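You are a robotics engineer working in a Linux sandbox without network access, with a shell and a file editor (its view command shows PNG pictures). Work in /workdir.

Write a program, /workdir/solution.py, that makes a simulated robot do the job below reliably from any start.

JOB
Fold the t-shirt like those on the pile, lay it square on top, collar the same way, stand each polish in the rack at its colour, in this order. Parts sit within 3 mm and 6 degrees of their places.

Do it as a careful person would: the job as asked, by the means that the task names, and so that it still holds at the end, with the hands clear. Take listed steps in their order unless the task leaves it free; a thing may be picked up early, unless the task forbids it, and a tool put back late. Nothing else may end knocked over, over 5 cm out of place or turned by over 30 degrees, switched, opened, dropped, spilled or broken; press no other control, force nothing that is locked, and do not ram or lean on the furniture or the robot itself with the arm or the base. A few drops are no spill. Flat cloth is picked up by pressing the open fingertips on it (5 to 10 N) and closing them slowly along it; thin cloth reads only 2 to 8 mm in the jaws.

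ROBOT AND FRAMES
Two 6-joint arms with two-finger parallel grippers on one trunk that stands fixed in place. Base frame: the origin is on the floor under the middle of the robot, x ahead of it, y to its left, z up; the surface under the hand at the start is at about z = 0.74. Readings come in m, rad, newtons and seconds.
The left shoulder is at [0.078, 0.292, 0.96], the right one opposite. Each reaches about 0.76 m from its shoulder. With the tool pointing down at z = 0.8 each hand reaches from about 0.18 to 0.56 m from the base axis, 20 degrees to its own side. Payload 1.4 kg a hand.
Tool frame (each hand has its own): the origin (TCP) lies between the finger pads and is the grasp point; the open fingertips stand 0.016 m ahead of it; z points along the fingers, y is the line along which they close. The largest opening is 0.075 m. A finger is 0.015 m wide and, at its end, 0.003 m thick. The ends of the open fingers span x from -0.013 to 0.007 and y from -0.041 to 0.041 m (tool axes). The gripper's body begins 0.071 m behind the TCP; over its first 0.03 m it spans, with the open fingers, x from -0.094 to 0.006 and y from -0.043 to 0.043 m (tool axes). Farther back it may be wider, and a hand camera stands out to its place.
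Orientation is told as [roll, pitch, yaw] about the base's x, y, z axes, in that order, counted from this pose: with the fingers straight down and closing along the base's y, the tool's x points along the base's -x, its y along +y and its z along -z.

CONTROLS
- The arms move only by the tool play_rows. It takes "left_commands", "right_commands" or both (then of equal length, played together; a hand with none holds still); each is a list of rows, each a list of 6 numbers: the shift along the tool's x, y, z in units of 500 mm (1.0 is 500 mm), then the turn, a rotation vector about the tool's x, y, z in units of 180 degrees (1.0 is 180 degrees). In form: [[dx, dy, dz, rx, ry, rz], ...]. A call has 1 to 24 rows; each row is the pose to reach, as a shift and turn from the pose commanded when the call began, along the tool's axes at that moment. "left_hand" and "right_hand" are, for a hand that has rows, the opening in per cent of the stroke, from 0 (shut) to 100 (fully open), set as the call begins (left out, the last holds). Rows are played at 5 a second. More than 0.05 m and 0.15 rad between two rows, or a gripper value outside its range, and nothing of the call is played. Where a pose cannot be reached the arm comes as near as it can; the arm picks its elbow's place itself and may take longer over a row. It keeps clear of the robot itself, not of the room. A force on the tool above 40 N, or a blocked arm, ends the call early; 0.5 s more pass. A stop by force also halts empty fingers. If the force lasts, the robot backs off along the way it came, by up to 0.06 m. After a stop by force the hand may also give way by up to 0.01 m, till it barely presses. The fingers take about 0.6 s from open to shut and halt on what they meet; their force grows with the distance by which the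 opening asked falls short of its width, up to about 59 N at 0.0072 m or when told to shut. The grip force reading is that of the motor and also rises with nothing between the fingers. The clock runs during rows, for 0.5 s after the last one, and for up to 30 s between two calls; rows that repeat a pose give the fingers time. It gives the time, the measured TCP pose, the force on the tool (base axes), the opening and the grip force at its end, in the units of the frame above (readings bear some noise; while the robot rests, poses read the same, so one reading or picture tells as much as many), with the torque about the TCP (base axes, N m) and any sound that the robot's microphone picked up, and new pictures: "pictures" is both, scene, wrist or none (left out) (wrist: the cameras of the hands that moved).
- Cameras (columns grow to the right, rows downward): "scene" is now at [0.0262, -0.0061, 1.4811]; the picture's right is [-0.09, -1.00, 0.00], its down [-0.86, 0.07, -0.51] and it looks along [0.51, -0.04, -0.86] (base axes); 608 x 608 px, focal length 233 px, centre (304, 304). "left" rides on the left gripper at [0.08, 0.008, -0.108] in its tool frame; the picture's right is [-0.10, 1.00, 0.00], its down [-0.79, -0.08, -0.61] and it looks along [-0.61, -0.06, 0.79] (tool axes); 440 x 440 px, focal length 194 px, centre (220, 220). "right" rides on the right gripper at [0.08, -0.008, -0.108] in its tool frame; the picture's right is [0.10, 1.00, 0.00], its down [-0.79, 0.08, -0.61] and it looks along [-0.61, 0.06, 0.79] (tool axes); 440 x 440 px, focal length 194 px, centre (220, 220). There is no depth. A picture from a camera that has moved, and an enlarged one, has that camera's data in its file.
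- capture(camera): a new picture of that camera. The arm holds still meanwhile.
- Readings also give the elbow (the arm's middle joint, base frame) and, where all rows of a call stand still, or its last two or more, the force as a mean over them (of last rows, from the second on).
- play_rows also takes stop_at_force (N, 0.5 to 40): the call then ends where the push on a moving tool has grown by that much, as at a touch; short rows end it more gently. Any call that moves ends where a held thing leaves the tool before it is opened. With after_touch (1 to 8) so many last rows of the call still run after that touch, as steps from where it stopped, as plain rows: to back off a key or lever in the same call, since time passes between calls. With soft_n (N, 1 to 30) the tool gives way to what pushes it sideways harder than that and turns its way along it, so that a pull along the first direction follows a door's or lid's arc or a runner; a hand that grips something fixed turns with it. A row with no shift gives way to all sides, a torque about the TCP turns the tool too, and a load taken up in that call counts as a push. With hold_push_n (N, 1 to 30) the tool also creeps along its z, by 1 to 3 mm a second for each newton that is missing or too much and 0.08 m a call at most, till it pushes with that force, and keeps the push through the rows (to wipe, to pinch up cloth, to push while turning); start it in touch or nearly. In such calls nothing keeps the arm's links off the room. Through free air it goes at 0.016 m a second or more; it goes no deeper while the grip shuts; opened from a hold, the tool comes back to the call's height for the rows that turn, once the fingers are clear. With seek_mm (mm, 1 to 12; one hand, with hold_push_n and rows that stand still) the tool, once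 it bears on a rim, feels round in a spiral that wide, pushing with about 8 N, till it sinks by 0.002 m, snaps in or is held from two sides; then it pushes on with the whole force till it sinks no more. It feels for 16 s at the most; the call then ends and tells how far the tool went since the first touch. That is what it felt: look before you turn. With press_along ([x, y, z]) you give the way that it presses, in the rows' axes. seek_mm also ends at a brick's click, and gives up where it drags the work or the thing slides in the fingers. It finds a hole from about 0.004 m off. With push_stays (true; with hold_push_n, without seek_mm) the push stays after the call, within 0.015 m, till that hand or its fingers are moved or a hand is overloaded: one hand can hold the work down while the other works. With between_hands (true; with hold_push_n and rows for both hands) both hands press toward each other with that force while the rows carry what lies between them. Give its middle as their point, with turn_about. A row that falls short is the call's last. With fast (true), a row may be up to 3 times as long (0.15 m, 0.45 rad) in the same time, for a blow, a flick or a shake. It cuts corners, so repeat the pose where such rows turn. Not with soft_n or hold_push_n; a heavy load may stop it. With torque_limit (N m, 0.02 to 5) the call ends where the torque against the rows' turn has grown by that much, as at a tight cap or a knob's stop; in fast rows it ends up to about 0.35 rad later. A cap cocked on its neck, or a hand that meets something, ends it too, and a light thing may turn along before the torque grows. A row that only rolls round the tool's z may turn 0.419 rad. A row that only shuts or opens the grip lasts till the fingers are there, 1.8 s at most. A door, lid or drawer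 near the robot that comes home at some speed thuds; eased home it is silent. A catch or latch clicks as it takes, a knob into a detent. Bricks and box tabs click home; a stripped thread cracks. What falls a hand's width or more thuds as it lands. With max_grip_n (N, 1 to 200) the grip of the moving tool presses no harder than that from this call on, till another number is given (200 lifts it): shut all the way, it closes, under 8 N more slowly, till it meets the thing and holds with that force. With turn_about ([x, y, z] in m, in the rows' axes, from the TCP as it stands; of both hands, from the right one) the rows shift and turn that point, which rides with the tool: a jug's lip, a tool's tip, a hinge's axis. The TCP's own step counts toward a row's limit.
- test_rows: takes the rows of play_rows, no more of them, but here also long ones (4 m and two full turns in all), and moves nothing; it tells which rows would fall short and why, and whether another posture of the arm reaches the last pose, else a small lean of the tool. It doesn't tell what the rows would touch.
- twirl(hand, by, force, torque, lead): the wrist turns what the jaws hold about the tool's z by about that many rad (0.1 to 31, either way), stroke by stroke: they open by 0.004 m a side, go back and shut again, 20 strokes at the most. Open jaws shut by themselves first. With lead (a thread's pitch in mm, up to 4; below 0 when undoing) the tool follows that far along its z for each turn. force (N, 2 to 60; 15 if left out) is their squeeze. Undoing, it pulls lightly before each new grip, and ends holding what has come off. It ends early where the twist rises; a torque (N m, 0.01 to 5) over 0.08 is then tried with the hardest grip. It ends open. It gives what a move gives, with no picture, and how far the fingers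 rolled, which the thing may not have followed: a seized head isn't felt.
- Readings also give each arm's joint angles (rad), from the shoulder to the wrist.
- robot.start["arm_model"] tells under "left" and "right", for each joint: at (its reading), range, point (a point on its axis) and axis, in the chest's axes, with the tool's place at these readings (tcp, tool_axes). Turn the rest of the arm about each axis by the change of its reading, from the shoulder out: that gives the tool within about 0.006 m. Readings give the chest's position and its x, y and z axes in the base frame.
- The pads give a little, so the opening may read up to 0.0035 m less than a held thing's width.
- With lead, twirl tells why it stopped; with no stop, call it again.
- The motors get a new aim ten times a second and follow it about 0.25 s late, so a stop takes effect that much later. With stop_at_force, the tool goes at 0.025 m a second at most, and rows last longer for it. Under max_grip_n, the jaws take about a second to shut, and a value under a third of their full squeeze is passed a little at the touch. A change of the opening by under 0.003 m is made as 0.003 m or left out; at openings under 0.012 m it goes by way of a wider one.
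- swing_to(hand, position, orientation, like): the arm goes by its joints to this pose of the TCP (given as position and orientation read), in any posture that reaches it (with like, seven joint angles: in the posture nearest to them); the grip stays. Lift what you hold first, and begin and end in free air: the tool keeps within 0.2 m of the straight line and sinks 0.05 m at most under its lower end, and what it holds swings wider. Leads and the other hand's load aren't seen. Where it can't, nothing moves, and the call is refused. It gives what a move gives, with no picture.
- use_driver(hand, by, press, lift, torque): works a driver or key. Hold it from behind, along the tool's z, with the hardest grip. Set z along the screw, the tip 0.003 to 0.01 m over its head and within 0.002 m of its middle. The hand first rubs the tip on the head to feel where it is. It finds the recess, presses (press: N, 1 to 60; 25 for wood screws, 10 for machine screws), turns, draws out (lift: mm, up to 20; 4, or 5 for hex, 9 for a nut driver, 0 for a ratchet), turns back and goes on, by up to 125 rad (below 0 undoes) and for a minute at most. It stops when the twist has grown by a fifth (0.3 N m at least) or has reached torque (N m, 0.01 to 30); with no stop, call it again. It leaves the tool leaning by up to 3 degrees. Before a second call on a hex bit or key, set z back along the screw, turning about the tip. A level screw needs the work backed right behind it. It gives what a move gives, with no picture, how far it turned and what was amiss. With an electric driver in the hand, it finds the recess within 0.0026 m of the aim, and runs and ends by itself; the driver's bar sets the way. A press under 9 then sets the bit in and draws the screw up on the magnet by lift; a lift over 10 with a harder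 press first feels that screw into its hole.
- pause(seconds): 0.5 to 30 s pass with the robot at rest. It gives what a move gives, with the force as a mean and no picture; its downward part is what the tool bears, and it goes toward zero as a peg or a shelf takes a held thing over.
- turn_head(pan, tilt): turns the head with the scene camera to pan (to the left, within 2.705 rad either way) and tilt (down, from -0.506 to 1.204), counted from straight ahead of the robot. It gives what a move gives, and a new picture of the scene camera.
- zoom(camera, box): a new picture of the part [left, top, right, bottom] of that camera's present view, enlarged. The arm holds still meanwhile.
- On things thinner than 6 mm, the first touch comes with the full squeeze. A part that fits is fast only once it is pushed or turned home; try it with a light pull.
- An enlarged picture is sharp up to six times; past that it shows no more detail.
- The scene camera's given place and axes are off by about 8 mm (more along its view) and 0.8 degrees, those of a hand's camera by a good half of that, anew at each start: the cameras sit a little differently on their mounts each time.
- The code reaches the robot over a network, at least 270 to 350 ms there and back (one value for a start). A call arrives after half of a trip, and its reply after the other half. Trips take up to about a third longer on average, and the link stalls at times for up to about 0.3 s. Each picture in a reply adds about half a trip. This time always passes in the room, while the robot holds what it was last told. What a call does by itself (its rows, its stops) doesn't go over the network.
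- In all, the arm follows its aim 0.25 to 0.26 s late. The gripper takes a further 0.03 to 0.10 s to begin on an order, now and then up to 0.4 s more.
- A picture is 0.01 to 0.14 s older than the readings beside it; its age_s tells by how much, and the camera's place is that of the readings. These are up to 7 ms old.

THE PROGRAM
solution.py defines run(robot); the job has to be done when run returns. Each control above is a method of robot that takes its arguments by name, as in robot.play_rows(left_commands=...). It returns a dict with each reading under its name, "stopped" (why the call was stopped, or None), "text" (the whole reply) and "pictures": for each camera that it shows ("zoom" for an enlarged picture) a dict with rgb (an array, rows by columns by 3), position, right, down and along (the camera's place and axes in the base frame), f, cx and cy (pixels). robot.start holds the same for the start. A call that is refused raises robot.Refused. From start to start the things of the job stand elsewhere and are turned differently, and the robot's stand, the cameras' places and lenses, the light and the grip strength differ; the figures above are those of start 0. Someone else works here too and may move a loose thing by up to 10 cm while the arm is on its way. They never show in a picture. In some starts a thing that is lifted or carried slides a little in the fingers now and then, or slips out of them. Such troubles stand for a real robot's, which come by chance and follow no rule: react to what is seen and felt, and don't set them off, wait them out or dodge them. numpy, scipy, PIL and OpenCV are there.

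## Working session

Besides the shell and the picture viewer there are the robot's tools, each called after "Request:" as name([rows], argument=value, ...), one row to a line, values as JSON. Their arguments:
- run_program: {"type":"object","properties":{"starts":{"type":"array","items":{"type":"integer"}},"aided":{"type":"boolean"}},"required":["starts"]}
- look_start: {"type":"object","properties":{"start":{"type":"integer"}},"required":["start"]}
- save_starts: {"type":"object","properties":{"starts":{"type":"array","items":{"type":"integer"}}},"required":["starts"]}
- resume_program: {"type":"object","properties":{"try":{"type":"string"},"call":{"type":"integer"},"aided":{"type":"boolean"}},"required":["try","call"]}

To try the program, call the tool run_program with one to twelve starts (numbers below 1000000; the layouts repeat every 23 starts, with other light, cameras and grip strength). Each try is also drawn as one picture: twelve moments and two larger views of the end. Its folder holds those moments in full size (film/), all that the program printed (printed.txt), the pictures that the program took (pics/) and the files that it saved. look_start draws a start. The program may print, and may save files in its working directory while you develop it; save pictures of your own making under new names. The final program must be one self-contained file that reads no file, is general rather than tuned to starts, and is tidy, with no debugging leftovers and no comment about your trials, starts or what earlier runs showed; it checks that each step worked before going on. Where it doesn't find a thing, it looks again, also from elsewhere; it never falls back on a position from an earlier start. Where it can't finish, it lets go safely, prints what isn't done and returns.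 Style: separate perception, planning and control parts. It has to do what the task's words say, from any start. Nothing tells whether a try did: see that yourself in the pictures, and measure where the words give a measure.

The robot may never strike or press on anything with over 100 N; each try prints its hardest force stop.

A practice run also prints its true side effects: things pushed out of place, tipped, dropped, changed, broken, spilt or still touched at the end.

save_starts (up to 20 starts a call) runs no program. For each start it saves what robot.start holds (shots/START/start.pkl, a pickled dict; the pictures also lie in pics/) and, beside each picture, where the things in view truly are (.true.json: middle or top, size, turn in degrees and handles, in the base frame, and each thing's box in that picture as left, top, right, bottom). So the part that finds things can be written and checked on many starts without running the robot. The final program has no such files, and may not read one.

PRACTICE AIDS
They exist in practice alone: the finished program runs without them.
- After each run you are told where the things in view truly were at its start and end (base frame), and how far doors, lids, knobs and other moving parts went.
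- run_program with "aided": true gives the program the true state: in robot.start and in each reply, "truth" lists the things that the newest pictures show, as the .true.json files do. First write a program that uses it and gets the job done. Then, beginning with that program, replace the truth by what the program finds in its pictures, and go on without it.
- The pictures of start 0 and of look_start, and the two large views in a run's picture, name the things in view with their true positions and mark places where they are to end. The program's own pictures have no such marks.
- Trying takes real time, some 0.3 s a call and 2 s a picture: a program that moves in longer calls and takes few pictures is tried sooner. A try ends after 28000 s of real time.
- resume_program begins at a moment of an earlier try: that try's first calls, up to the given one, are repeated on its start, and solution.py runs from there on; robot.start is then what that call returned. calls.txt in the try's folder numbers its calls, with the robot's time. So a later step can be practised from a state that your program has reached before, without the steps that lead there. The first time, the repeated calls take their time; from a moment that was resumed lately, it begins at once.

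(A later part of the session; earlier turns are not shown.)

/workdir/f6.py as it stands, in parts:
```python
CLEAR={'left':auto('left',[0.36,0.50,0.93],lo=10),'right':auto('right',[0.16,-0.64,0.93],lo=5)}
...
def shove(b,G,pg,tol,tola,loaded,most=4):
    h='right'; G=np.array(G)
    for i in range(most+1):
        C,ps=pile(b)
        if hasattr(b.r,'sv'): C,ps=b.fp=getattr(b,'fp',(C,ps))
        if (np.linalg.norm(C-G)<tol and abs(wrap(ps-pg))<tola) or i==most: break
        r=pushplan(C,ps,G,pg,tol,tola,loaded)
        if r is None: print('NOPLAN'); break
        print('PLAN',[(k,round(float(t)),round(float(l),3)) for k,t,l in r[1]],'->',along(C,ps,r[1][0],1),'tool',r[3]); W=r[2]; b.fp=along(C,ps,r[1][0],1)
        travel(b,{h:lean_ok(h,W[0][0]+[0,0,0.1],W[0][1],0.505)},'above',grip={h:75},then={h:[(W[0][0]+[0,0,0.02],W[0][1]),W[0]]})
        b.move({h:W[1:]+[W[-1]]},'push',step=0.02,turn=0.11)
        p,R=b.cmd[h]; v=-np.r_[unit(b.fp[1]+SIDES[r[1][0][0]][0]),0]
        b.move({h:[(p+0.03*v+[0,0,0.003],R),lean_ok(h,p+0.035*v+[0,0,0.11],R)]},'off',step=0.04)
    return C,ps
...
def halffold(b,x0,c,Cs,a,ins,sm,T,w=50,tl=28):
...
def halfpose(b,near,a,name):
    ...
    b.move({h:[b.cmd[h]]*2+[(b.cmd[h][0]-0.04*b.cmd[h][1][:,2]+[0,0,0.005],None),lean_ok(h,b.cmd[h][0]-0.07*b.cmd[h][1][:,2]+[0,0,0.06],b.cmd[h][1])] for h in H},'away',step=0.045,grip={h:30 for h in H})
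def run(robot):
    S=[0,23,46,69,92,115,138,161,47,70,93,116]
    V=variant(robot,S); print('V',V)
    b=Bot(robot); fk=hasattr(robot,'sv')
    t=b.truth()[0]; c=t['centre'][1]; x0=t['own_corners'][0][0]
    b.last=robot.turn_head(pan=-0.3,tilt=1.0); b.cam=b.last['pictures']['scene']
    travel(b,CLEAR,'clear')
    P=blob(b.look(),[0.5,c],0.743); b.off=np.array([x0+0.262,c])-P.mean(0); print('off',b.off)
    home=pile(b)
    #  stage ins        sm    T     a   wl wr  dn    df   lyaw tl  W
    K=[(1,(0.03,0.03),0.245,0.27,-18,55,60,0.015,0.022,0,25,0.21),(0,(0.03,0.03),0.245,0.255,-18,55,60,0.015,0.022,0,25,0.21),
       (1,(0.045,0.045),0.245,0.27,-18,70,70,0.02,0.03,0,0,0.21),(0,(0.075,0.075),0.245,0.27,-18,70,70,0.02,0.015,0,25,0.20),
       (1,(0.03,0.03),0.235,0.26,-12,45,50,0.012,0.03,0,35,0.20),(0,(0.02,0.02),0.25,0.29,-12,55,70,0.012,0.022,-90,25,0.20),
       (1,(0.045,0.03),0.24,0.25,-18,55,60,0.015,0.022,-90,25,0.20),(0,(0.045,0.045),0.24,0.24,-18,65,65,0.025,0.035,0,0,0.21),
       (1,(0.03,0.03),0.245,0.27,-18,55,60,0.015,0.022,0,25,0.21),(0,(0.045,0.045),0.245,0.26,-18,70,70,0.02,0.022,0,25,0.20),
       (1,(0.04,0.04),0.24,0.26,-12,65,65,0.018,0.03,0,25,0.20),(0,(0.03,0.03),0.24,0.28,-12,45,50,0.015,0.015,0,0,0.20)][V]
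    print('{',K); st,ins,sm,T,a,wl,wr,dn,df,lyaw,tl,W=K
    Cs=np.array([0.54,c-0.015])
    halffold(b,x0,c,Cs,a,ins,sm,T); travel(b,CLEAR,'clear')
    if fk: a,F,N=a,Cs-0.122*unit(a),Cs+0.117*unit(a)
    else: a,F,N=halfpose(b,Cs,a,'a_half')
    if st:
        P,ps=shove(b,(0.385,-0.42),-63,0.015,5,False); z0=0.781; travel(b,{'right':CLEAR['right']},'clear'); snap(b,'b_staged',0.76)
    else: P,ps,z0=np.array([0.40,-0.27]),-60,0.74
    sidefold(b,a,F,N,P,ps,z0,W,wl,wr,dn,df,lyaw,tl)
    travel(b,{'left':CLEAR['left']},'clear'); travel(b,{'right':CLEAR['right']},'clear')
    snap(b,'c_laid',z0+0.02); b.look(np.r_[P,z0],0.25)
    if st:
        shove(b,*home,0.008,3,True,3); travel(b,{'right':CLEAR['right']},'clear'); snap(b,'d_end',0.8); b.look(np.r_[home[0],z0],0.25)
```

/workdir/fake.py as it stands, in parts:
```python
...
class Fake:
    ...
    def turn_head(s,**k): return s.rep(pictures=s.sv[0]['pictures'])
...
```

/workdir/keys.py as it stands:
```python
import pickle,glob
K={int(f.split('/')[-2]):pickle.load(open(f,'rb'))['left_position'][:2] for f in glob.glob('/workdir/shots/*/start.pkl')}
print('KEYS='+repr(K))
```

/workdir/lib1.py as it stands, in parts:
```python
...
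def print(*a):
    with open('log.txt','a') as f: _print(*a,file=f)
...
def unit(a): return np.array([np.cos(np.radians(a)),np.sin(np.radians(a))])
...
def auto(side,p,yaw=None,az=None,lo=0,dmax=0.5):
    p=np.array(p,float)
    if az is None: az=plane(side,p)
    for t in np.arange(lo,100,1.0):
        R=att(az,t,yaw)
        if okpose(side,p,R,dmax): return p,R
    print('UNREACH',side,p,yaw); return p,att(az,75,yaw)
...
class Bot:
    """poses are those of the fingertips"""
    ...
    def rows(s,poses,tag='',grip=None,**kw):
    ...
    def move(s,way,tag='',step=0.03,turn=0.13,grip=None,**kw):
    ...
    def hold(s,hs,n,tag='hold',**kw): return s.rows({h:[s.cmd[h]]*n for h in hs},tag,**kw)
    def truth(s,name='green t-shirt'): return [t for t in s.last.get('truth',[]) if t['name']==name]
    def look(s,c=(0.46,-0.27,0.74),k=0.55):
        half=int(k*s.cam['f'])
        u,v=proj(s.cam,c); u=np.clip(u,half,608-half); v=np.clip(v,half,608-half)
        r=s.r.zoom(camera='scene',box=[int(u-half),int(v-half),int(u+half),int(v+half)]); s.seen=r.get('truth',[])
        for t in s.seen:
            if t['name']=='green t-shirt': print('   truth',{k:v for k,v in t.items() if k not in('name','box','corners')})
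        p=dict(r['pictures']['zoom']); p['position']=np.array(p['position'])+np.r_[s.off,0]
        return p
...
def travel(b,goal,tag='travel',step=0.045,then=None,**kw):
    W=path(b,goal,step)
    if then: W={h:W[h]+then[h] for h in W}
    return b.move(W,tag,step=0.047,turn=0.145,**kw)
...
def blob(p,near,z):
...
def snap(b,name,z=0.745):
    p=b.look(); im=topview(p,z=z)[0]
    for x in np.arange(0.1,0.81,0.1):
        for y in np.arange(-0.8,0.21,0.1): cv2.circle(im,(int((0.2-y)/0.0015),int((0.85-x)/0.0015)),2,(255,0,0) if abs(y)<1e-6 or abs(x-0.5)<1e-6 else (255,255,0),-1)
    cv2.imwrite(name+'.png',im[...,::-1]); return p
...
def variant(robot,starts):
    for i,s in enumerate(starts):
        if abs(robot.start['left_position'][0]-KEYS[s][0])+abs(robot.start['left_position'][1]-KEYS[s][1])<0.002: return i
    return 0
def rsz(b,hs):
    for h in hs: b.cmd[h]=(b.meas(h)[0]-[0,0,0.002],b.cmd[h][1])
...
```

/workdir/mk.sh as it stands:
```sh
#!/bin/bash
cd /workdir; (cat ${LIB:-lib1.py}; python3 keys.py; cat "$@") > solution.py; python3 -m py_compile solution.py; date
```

View /workdir/m0.png

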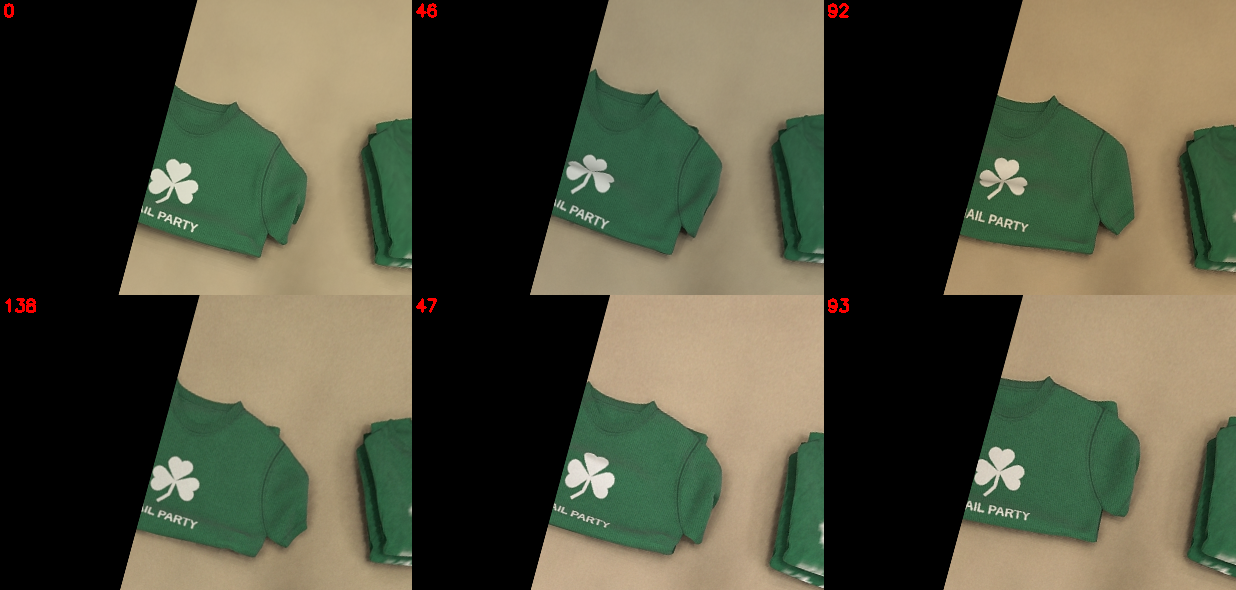

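View /workdir/m.png

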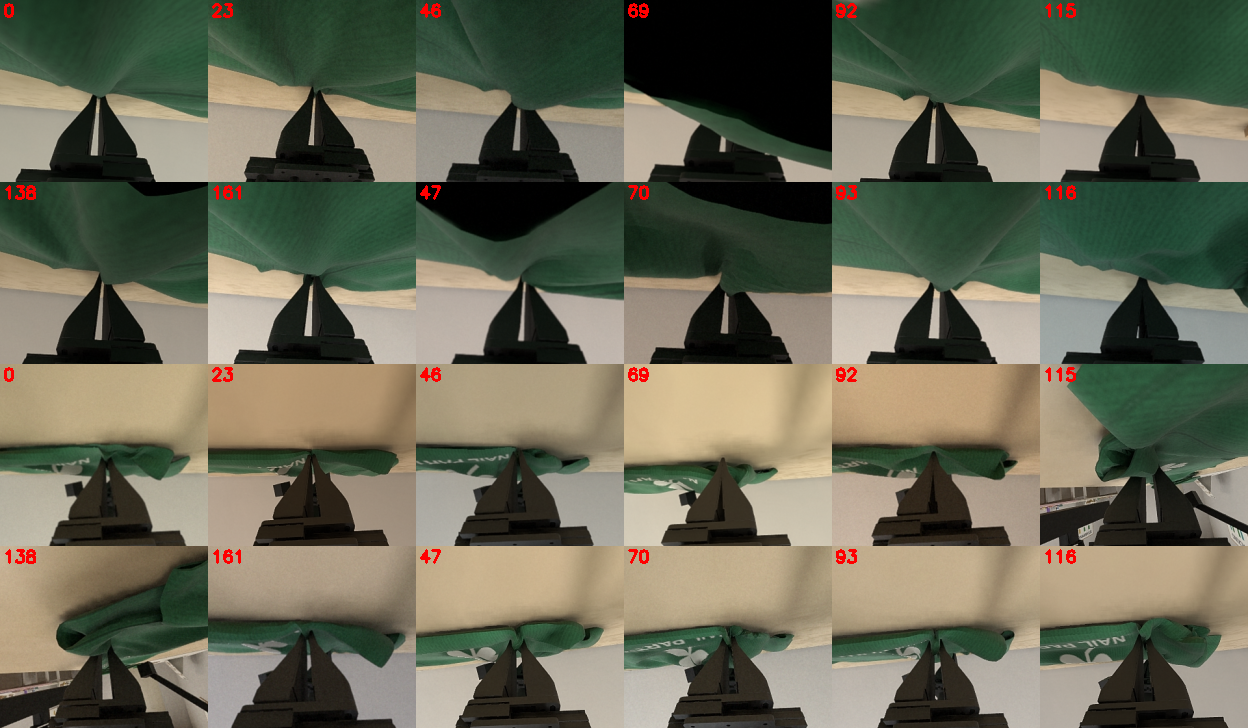

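```bash
cd /workdir && python3 - <<'E'
s=open('f6.py').read()
s=s.replace("hasattr(b.r,'sv')","type(b.r).__name__=='Fake'").replace("hasattr(robot,'sv')","type(robot).__name__=='Fake'")
open('f6.py','w').write(s)
open('f7.py','w').write(s[:s.index('def run(robot)')]+'''def run(robot):
    S=[0,23,46,69,92,115,138,161,47,70,93,116]
    V=variant(robot,S); print('V',V); rng=np.random.default_rng(V)
    b=Bot(robot); fk=type(robot).__name__=='Fake'
    t=b.truth()[0]; c=t['centre'][1]; x0=t['own_corners'][0][0]
    b.last=robot.turn_head(pan=-0.3,tilt=1.0); b.cam=b.last['pictures']['scene']
    travel(b,CLEAR,'clear')
    P=blob(b.look(),[0.5,c],0.743); b.off=np.array([x0+0.262,c])-P.mean(0); print('off',b.off)
    sm=[0.245,0.255,0.265][V%3]; T=sm+[0.015,0.035][V//3%2]; a=-15; ins=[(0.035,0.035),(0.05,0.05)][V//6]; print('{',sm,T,ins)
    Cs=np.array([0.53,c-0.015])
    halffold(b,x0,c,Cs,a,ins,sm,T); travel(b,CLEAR,'clear')
    if fk: a,F,N=a,Cs-0.122*unit(a),Cs+0.117*unit(a)
    else: a,F,N=halfpose(b,Cs,a,'a_half')
    h='right'; u,n=unit(a),unit(a+90)
    for i,(s,o) in enumerate([(0.18,0.11),(0.18,-0.11),(0.05,0.0),(0.18,0.0),(0.05,0.115),(0.05,-0.115)]):
        force=[4,6,9,13][(V+i)%4]; w=[35,52,70][(V//4+i)%3]; mode=int(rng.integers(2)); lo=[0,32][int(rng.integers(2))]
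        A=F+s*u+o*n; R=auto(h,np.r_[A,0.77],lo=lo,dmax=0.505)[1]
        travel(b,{h:(np.r_[A-0.05*R[:2,2],0.795],R)},'above',grip={h:w},max_grip_n=200,then={h:[(np.r_[A,0.765],R),(np.r_[A,0.745],R)]})
        d=-UP-0.75*np.r_[R[:2,2],0]; d=R.T@d/np.linalg.norm(d); kw=dict(hold_push_n=force,press_along=[float(v) for v in d])
        z=b.hold([h],6,'press',**kw); Fz=z[h+'_ft_force']
        if mode: b.hold([h],1,'slow',grip={h:0},max_grip_n=7,**kw); r=b.hold([h],1,'pinch',grip={h:0},max_grip_n=200)
        else: r=b.hold([h],1,'pinch',grip={h:0},**kw)
        print('TRIAL',V,i,force,w,mode,round(np.degrees(np.arccos(-R[2,2]))),round(1000*r[h+'_finger_gap'],1),Fz[2])
        rsz(b,[h]); b.rows({h:[(b.cmd[h][0]+[0,0,0.002],R)]},'sync') if 0 else None
        b.cmd[h]=(b.cmd[h][0],R); b.move({h:[(b.cmd[h][0]-0.075*(R@d),R)]},'up',grip={h:60},step=0.04); rsz(b,[h])
    travel(b,{h:CLEAR[h]},'clear'); snap(b,'b_after',0.748)
''')
E
./mk.sh f7.py && python3 fake.py 0 47 2>&1 | tail -20 | cut -c1-200; grep -E " (press|pinch|up) " runs/019_start93/log.txt | cut -c1-150
```

```text
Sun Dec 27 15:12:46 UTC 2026
start 0
  t 16.2 left 1 (array([ 0.509, -0.01 ,  0.808]), array([ 0.51, -0.58,  1.25,  0.46,  1.24, -0.28, -0.97]), np.float64(0.899))
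  t 42.6 right 1 (array([ 0.64 , -0.053,  0.817]), array([ 0.52,  0.4 ,  1.38,  0.24,  0.96,  0.  , -0.  ]), np.float64(0.879))
  t 43.9 right 2 (array([ 0.622, -0.136,  0.806]), array([ 0.52,  0.28,  1.32,  0.36,  1.06,  0.  , -0.  ]), np.float64(0.888))
  t 50.7 right 1 (array([ 0.562, -0.276,  0.822]), array([ 0.52,  0.05,  1.34,  0.24,  1.48,  0.  , -0.  ]), np.float64(0.938))
  t 63.9 right 1 (array([ 0.6  , -0.167,  0.821]), array([ 0.53,  0.24,  1.34,  0.24,  1.3 ,  0.  , -0.  ]), np.float64(0.92))
  time 84 []

start 47
  t 43.0 right 2 (array([ 0.637, -0.054,  0.818]), array([ 0.54,  0.4 ,  1.37,  0.24,  1.04, -0.  , -0.  ]), np.float64(0.89))
  time 85 []

  15.0 press l p [0.4563 0.0033 0.7415] err [2.3 1.3 1.5] rot [-0.3 -0.2  0.3] F [6.5, -5.1, 3.6] gap 0.0502 0.0 
  17.3 pinch l p [0.4565 0.0029 0.7399] err [ 2.5  0.9 -0.1] rot [-0.2 -0.3  0.2] F [-4.0, 2.7, 6.9] gap 0.003 56.0 
  19.3 press r p [ 0.4564 -0.2829  0.7421] err [ 2.4 -0.9  2.1] rot [-0.2 -0.2 -0.4] F [-2.2, -0.3, 6.7] gap 0.0498 0.2 
  25.2 pinch r p [ 0.4609 -0.2835  0.7417] err [ 6.9 -1.5  1.7] rot [-0.2 -1.  -0.2] F [-0.5, 0.0, 8.5] gap 0.004 13.5 
  26.7 up l p [0.4538 0.0032 0.7829] err [ -0.2   4.  -27. ] rot [0.3 0.3 0.1] F [-4.0, 3.7, -1.8] gap 0.003 56.1 
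  26.7 up r p [ 0.4536 -0.2779  0.7889] err [ -0.4  -3.1 -20.7] rot [-0.3  0.3  0.2] F [3.8, 0.0, -1.4] gap 0.0036 11.6 
  70.5 press r p [ 0.6408 -0.061   0.7505] err [5.1 4.4 5.5] rot [ 1.  -2.4 -0.1] F [11.2, 6.3, 1.7] gap 0.0647 0.1 
  76.4 pinch r p [ 0.65   -0.0536  0.7481] err [14.3 11.8  3.1] rot [ 3.4 -7.6 -0.1] F [1.8, 1.5, 8.0] gap 0.0069 11.3 
  78.6 press l p [ 0.4592 -0.0334  0.7437] err [-1.4 -5.2 -1.3] rot [-0.9 -0.9  0.2] F [1.2, -0.6, 2.4] gap 0.0647 0.0 
  84.5 pinch l p [ 0.4663 -0.0436  0.74  ] err [  5.7 -15.4  -5. ] rot [-3.6 -5.5  0.6] F [-1.5, 1.4, 9.1] gap 0.0063 18.1 
  86.0 up l p [ 0.4451 -0.0256  0.7532] err [-19.6   3.5 -46.7] rot [ 0.5 -0.1  0.2] F [2.0, -1.8, -3.5] gap 0.0063 18.6 
  86.0 up r p [ 0.6251 -0.0588  0.7517] err [-13.3  -2.3 -48.8] rot [ 0.7 -1.5 -0.1] F [8.4, 3.3, -2.5] gap 0.0069 10.3 
```

```bash
cd /workdir; ls; cat lib1.py
```

```text
__pycache__
crop.py
e1.py
e2.py
e3.py
e4.py
e5.py
e6.py
f1.py
f2.py
f3.py
f4.py
f5.py
f6.py
f7.py
fake.py
grid.py
keys.py
kin.py
lay.py
lib0.py
lib1.py
m.png
m0.png
m1.png
m_a_slid.png
m_a_strip.png
m_b_packet.png
m_b_staged.png
m_c_end.png
m_c_mid.png
m_d_nudge.png
mk.sh
mont.py
p1.py
pics
runs
shots
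solution.py
start0
summ.py
surv.py
t1.py
t2.py
tv.py
import numpy as np, pickle, time, cv2
from scipy.spatial.transform import Rotation as Rot
from scipy import ndimage as ndi
np.set_printoptions(precision=4,suppress=True,linewidth=200)
R0=np.diag([-1.,1,-1]); TZ=0.74; H=['left','right']; UP=np.array([0,0,1.])
_print=print
def print(*a):
    with open('log.txt','a') as f: _print(*a,file=f)
BASE={'left':np.array([0.06,0.3]),'right':np.array([0.06,-0.3])}
def rpy2R(o): return Rot.from_euler('xyz',o).as_matrix()@R0
def unit(a): return np.array([np.cos(np.radians(a)),np.sin(np.radians(a))])
def ang(v): return np.degrees(np.arctan2(v[1],v[0]))
def plane(side,p): return ang(np.asarray(p)[:2]-BASE[side])
def att(az,tilt,yaw=None):
    """tool tilted toward azimuth az; yaw = heading before the tilt"""
    if yaw is None: yaw=az
    return Rot.from_euler('ZYZ',[az,-tilt,yaw-az],degrees=True).as_matrix()@R0
TIP=0.016
def params(side,p,R):
    x,z=R[:,0],R[:,2]
    K=np.asarray(p)-0.044*x-(0.166+TIP)*z
    d=K[:2]-BASE[side]; a=np.arctan2(d[1],d[0])
    er=np.array([np.cos(a),np.sin(a),0]); et=np.array([-np.sin(a),np.cos(a),0])
    lean=np.arctan2(z@er,-z[2]); q5=np.arcsin(np.clip(z@et,-1,1))
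    ax=-(np.cos(lean)*er+np.sin(lean)*UP)
    return np.array([a,np.hypot(*d),K[2],lean,q5,np.arctan2(-np.cross(ax,x)@z,ax@x)])
def fromparams(side,u):
    a,r,kz,lean,q5,q6=u
    er=np.array([np.cos(a),np.sin(a),0]); et=np.array([-np.sin(a),np.cos(a),0])
    z0=np.sin(lean)*er-np.cos(lean)*UP; ax=-(np.cos(lean)*er+np.sin(lean)*UP)
    z=np.cos(q5)*z0+np.sin(q5)*et
    x=np.cos(q6)*ax-np.sin(q6)*np.cross(z,ax)
    return np.r_[BASE[side]+r*er[:2],kz]+0.044*x+(0.166+TIP)*z,np.stack([x,np.cross(z,x),z],1)
def joints(side,p,R):
    a,r,kz,lean,q5,q6=params(side,p,R)
    wr=r-0.074*np.sin(lean)-0.02; wz=kz+0.074*np.cos(lean)-0.96
    D=np.hypot(wr,wz); L1,L2=0.264,0.2523
    q1=np.arctan2(wr,wz)-np.arccos(np.clip((L1*L1+D*D-L2*L2)/(2*L1*D),-1,1))
    q3=1.8108-q1-np.arctan2(wz-L1*np.cos(q1),wr-L1*np.sin(q1))
    return D,a,q1,q3,np.pi-lean-q1-q3,q5,q6
def okpose(side,p,R,dmax=0.5):
    D,a,q1,q3,q4,q5,q6=joints(side,p,R)
    return D<dmax and abs(q4)<1.4 and q3<2.9 and abs(q6)<2.0 and abs(q5)<1.4
def auto(side,p,yaw=None,az=None,lo=0,dmax=0.5):
    p=np.array(p,float)
    if az is None: az=plane(side,p)
    for t in np.arange(lo,100,1.0):
        R=att(az,t,yaw)
        if okpose(side,p,R,dmax): return p,R
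    print('UNREACH',side,p,yaw); return p,att(az,75,yaw)
def proj(p,P):
    d=np.asarray(P,float)-p['position']; z=d@p['along']
    return np.stack([p['cx']+p['f']*(d@p['right'])/z,p['cy']+p['f']*(d@p['down'])/z],-1)
class Bot:
    """poses are those of the fingertips"""
    def __init__(s,robot):
        s.r=robot; s.last=robot.start; s.cmd={h:s.meas(h) for h in BASE}; s.off=np.zeros(2)
    def meas(s,h):
        R=rpy2R(s.last[h+'_orientation']); return np.array(s.last[h+'_position'])+TIP*R[:,2],R
    def log(s,tag,hs):
        r=s.last
        for h in hs:
            p,R=s.meas(h); cp,cR=s.cmd[h]
            print(f"{r['clock']:6.1f} {tag} {h[0]} p",p,'err',np.round(1000*(p-cp),1),'rot',np.round(Rot.from_matrix(R@cR.T).as_rotvec(degrees=True),1),'F',r[h+'_ft_force'],'gap',r[h+'_finger_gap'],r[h+'_finger_force'],r['stopped'] or '')
    def rows(s,poses,tag='',grip=None,**kw):
        a={}
        for h,L in poses.items():
            p0,Q=s.cmd[h]
            a[h+'_commands']=[[float(v) for v in np.r_[Q.T@(p-TIP*R[:,2]-p0+TIP*Q[:,2])/0.5,Rot.from_matrix(Q.T@R).as_rotvec()/np.pi]] for p,R in L]
            if grip and h in grip: a[h+'_hand']=float(min(100,grip[h]/0.75))
        s.last=s.r.play_rows(**a,**kw)
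        for h,L in poses.items(): s.cmd[h]=L[-1]
        s.log(tag,poses)
        std=('clock','left_','right_','chest','head pan','left joints allow','right joints allow','truth','pictures')
        extra=[l for l in s.last['text'].split('\n') if not l.startswith(std)]
        if extra: print('    TEXT',extra)
        s.short=bool(s.last['stopped']) or 'out of reach' in s.last['text']
        if s.short:
            for h in poses: s.cmd[h]=s.meas(h)
        return s.last
    def move(s,way,tag='',step=0.03,turn=0.13,grip=None,**kw):
        out={h:[] for h in way}; prev={h:s.cmd[h] for h in way}
        for k in range(len(next(iter(way.values())))):
            n=1; T={}
            for h in way:
                p,R=way[h][k]; p=np.array(p,float); R=prev[h][1] if R is None else R; T[h]=(p,R)
                n=max(n,int(np.ceil(np.linalg.norm(p-prev[h][0])/min(step,0.047))),int(np.ceil(Rot.from_matrix(R@prev[h][1].T).magnitude()/turn)))
            for h in way:
                p,R=T[h]; rv=Rot.from_matrix(R@prev[h][1].T).as_rotvec()
                for i in range(1,n+1): out[h].append((prev[h][0]+(p-prev[h][0])*i/n,Rot.from_rotvec(rv*i/n).as_matrix()@prev[h][1]))
                prev[h]=(p,R)
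        N=len(next(iter(out.values())))
        for i in range(0,N,24):
            k2=dict(kw)
            if i+24<N: k2.pop('pictures',None)
            r=s.rows({h:L[i:i+24] for h,L in out.items()},tag,grip if i==0 else None,**k2)
            if r['stopped'] and tag in('lay','lift') and min(s.cmd[h][0][2] for h in out)>0.85:
                import re; k=int(re.search(r'row (\d+)',r['stopped']).group(1))
                return s.move({h:L[i+k:] for h,L in out.items()},tag+'2',step,turn,**kw)
            if s.short: break
        return r
    def hold(s,hs,n,tag='hold',**kw): return s.rows({h:[s.cmd[h]]*n for h in hs},tag,**kw)
    def truth(s,name='green t-shirt'): return [t for t in s.last.get('truth',[]) if t['name']==name]
    def look(s,c=(0.46,-0.27,0.74),k=0.55):
        half=int(k*s.cam['f'])
        u,v=proj(s.cam,c); u=np.clip(u,half,608-half); v=np.clip(v,half,608-half)
        r=s.r.zoom(camera='scene',box=[int(u-half),int(v-half),int(u+half),int(v+half)]); s.seen=r.get('truth',[])
        for t in s.seen:
            if t['name']=='green t-shirt': print('   truth',{k:v for k,v in t.items() if k not in('name','box','corners')})
        p=dict(r['pictures']['zoom']); p['position']=np.array(p['position'])+np.r_[s.off,0]
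        return p
def path(b,goal,step=0.045):
    L={h:(params(h,*b.cmd[h]),params(h,np.array(p,float),R)) for h,(p,R) in goal.items()}
    for n in range(1,80):
        W={h:[fromparams(h,u0+(u1-u0)*i/n) for i in range(n+1)] for h,(u0,u1) in L.items()}
        if all(np.linalg.norm(w[i+1][0]-w[i][0])<step and Rot.from_matrix(w[i+1][1]@w[i][1].T).magnitude()<0.14 for w in W.values() for i in range(n)): break
    return {h:w[1:] for h,w in W.items()}
def travel(b,goal,tag='travel',step=0.045,then=None,**kw):
    W=path(b,goal,step)
    if then: W={h:W[h]+then[h] for h in W}
    return b.move(W,tag,step=0.047,turn=0.145,**kw)
def topview(p,x0=0.1,x1=0.85,y0=-0.8,y1=0.2,res=0.0015,z=0.745):
    X,Y=np.meshgrid(np.arange(x1,x0,-res),np.arange(y1,y0,-res),indexing='ij')
    uv=proj(p,np.stack([X,Y,X*0+z],-1)).astype(np.float32)
    return cv2.remap(p['rgb'],uv[...,0],uv[...,1],cv2.INTER_LINEAR),X,Y
def green(im):
    f=im.astype(np.float32)
    return (f[...,1]-f[...,0]>0.09*f.sum(-1)+2)&(f[...,1]>f[...,2]+2)
def blob(p,near,z):
    im,X,Y=topview(p,z=z); m=ndi.binary_opening(ndi.binary_fill_holes(green(im)),iterations=2)
    lab,n=ndi.label(m); best=None
    for i in range(1,n+1):
        k=lab==i
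        if k.sum()<3000: continue
        P=np.c_[X[k],Y[k]]; d=np.linalg.norm(P.mean(0)-near)
        if best is None or d<best[0]: best=(d,P)
    return best[1]
def snap(b,name,z=0.745):
    p=b.look(); im=topview(p,z=z)[0]
    for x in np.arange(0.1,0.81,0.1):
        for y in np.arange(-0.8,0.21,0.1): cv2.circle(im,(int((0.2-y)/0.0015),int((0.85-x)/0.0015)),2,(255,0,0) if abs(y)<1e-6 or abs(x-0.5)<1e-6 else (255,255,0),-1)
    cv2.imwrite(name+'.png',im[...,::-1]); return p
def rect(P,guess):
    (cx,cy),(w,l),a=cv2.minAreaRect((P*1000).astype(np.float32))
    a=guess+(a-guess+45)%90-45
    u,n=unit(a),unit(a+90); s=P@u; o=P@n
    return a,u,n,s,o
def variant(robot,starts):
    for i,s in enumerate(starts):
        if abs(robot.start['left_position'][0]-KEYS[s][0])+abs(robot.start['left_position'][1]-KEYS[s][1])<0.002: return i
    return 0
def rsz(b,hs):
    for h in hs: b.cmd[h]=(b.meas(h)[0]-[0,0,0.002],b.cmd[h][1])
def squeeze(b,h,force=6,rows=6,pics=None):
    R=b.cmd[h][1]; z=R[:,2]; t=np.hypot(z[0],z[1])
    d=-UP-0.75*np.r_[z[:2],0]; d=[float(v) for v in R.T@d/np.linalg.norm(d)]
    b.hold([h],rows,'press',hold_push_n=force,press_along=d)
    b.hold([h],1,'pinch',hold_push_n=force,press_along=d,grip={h:0},**({'pictures':pics} if pics else {}))
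    return R@np.array(d)
```

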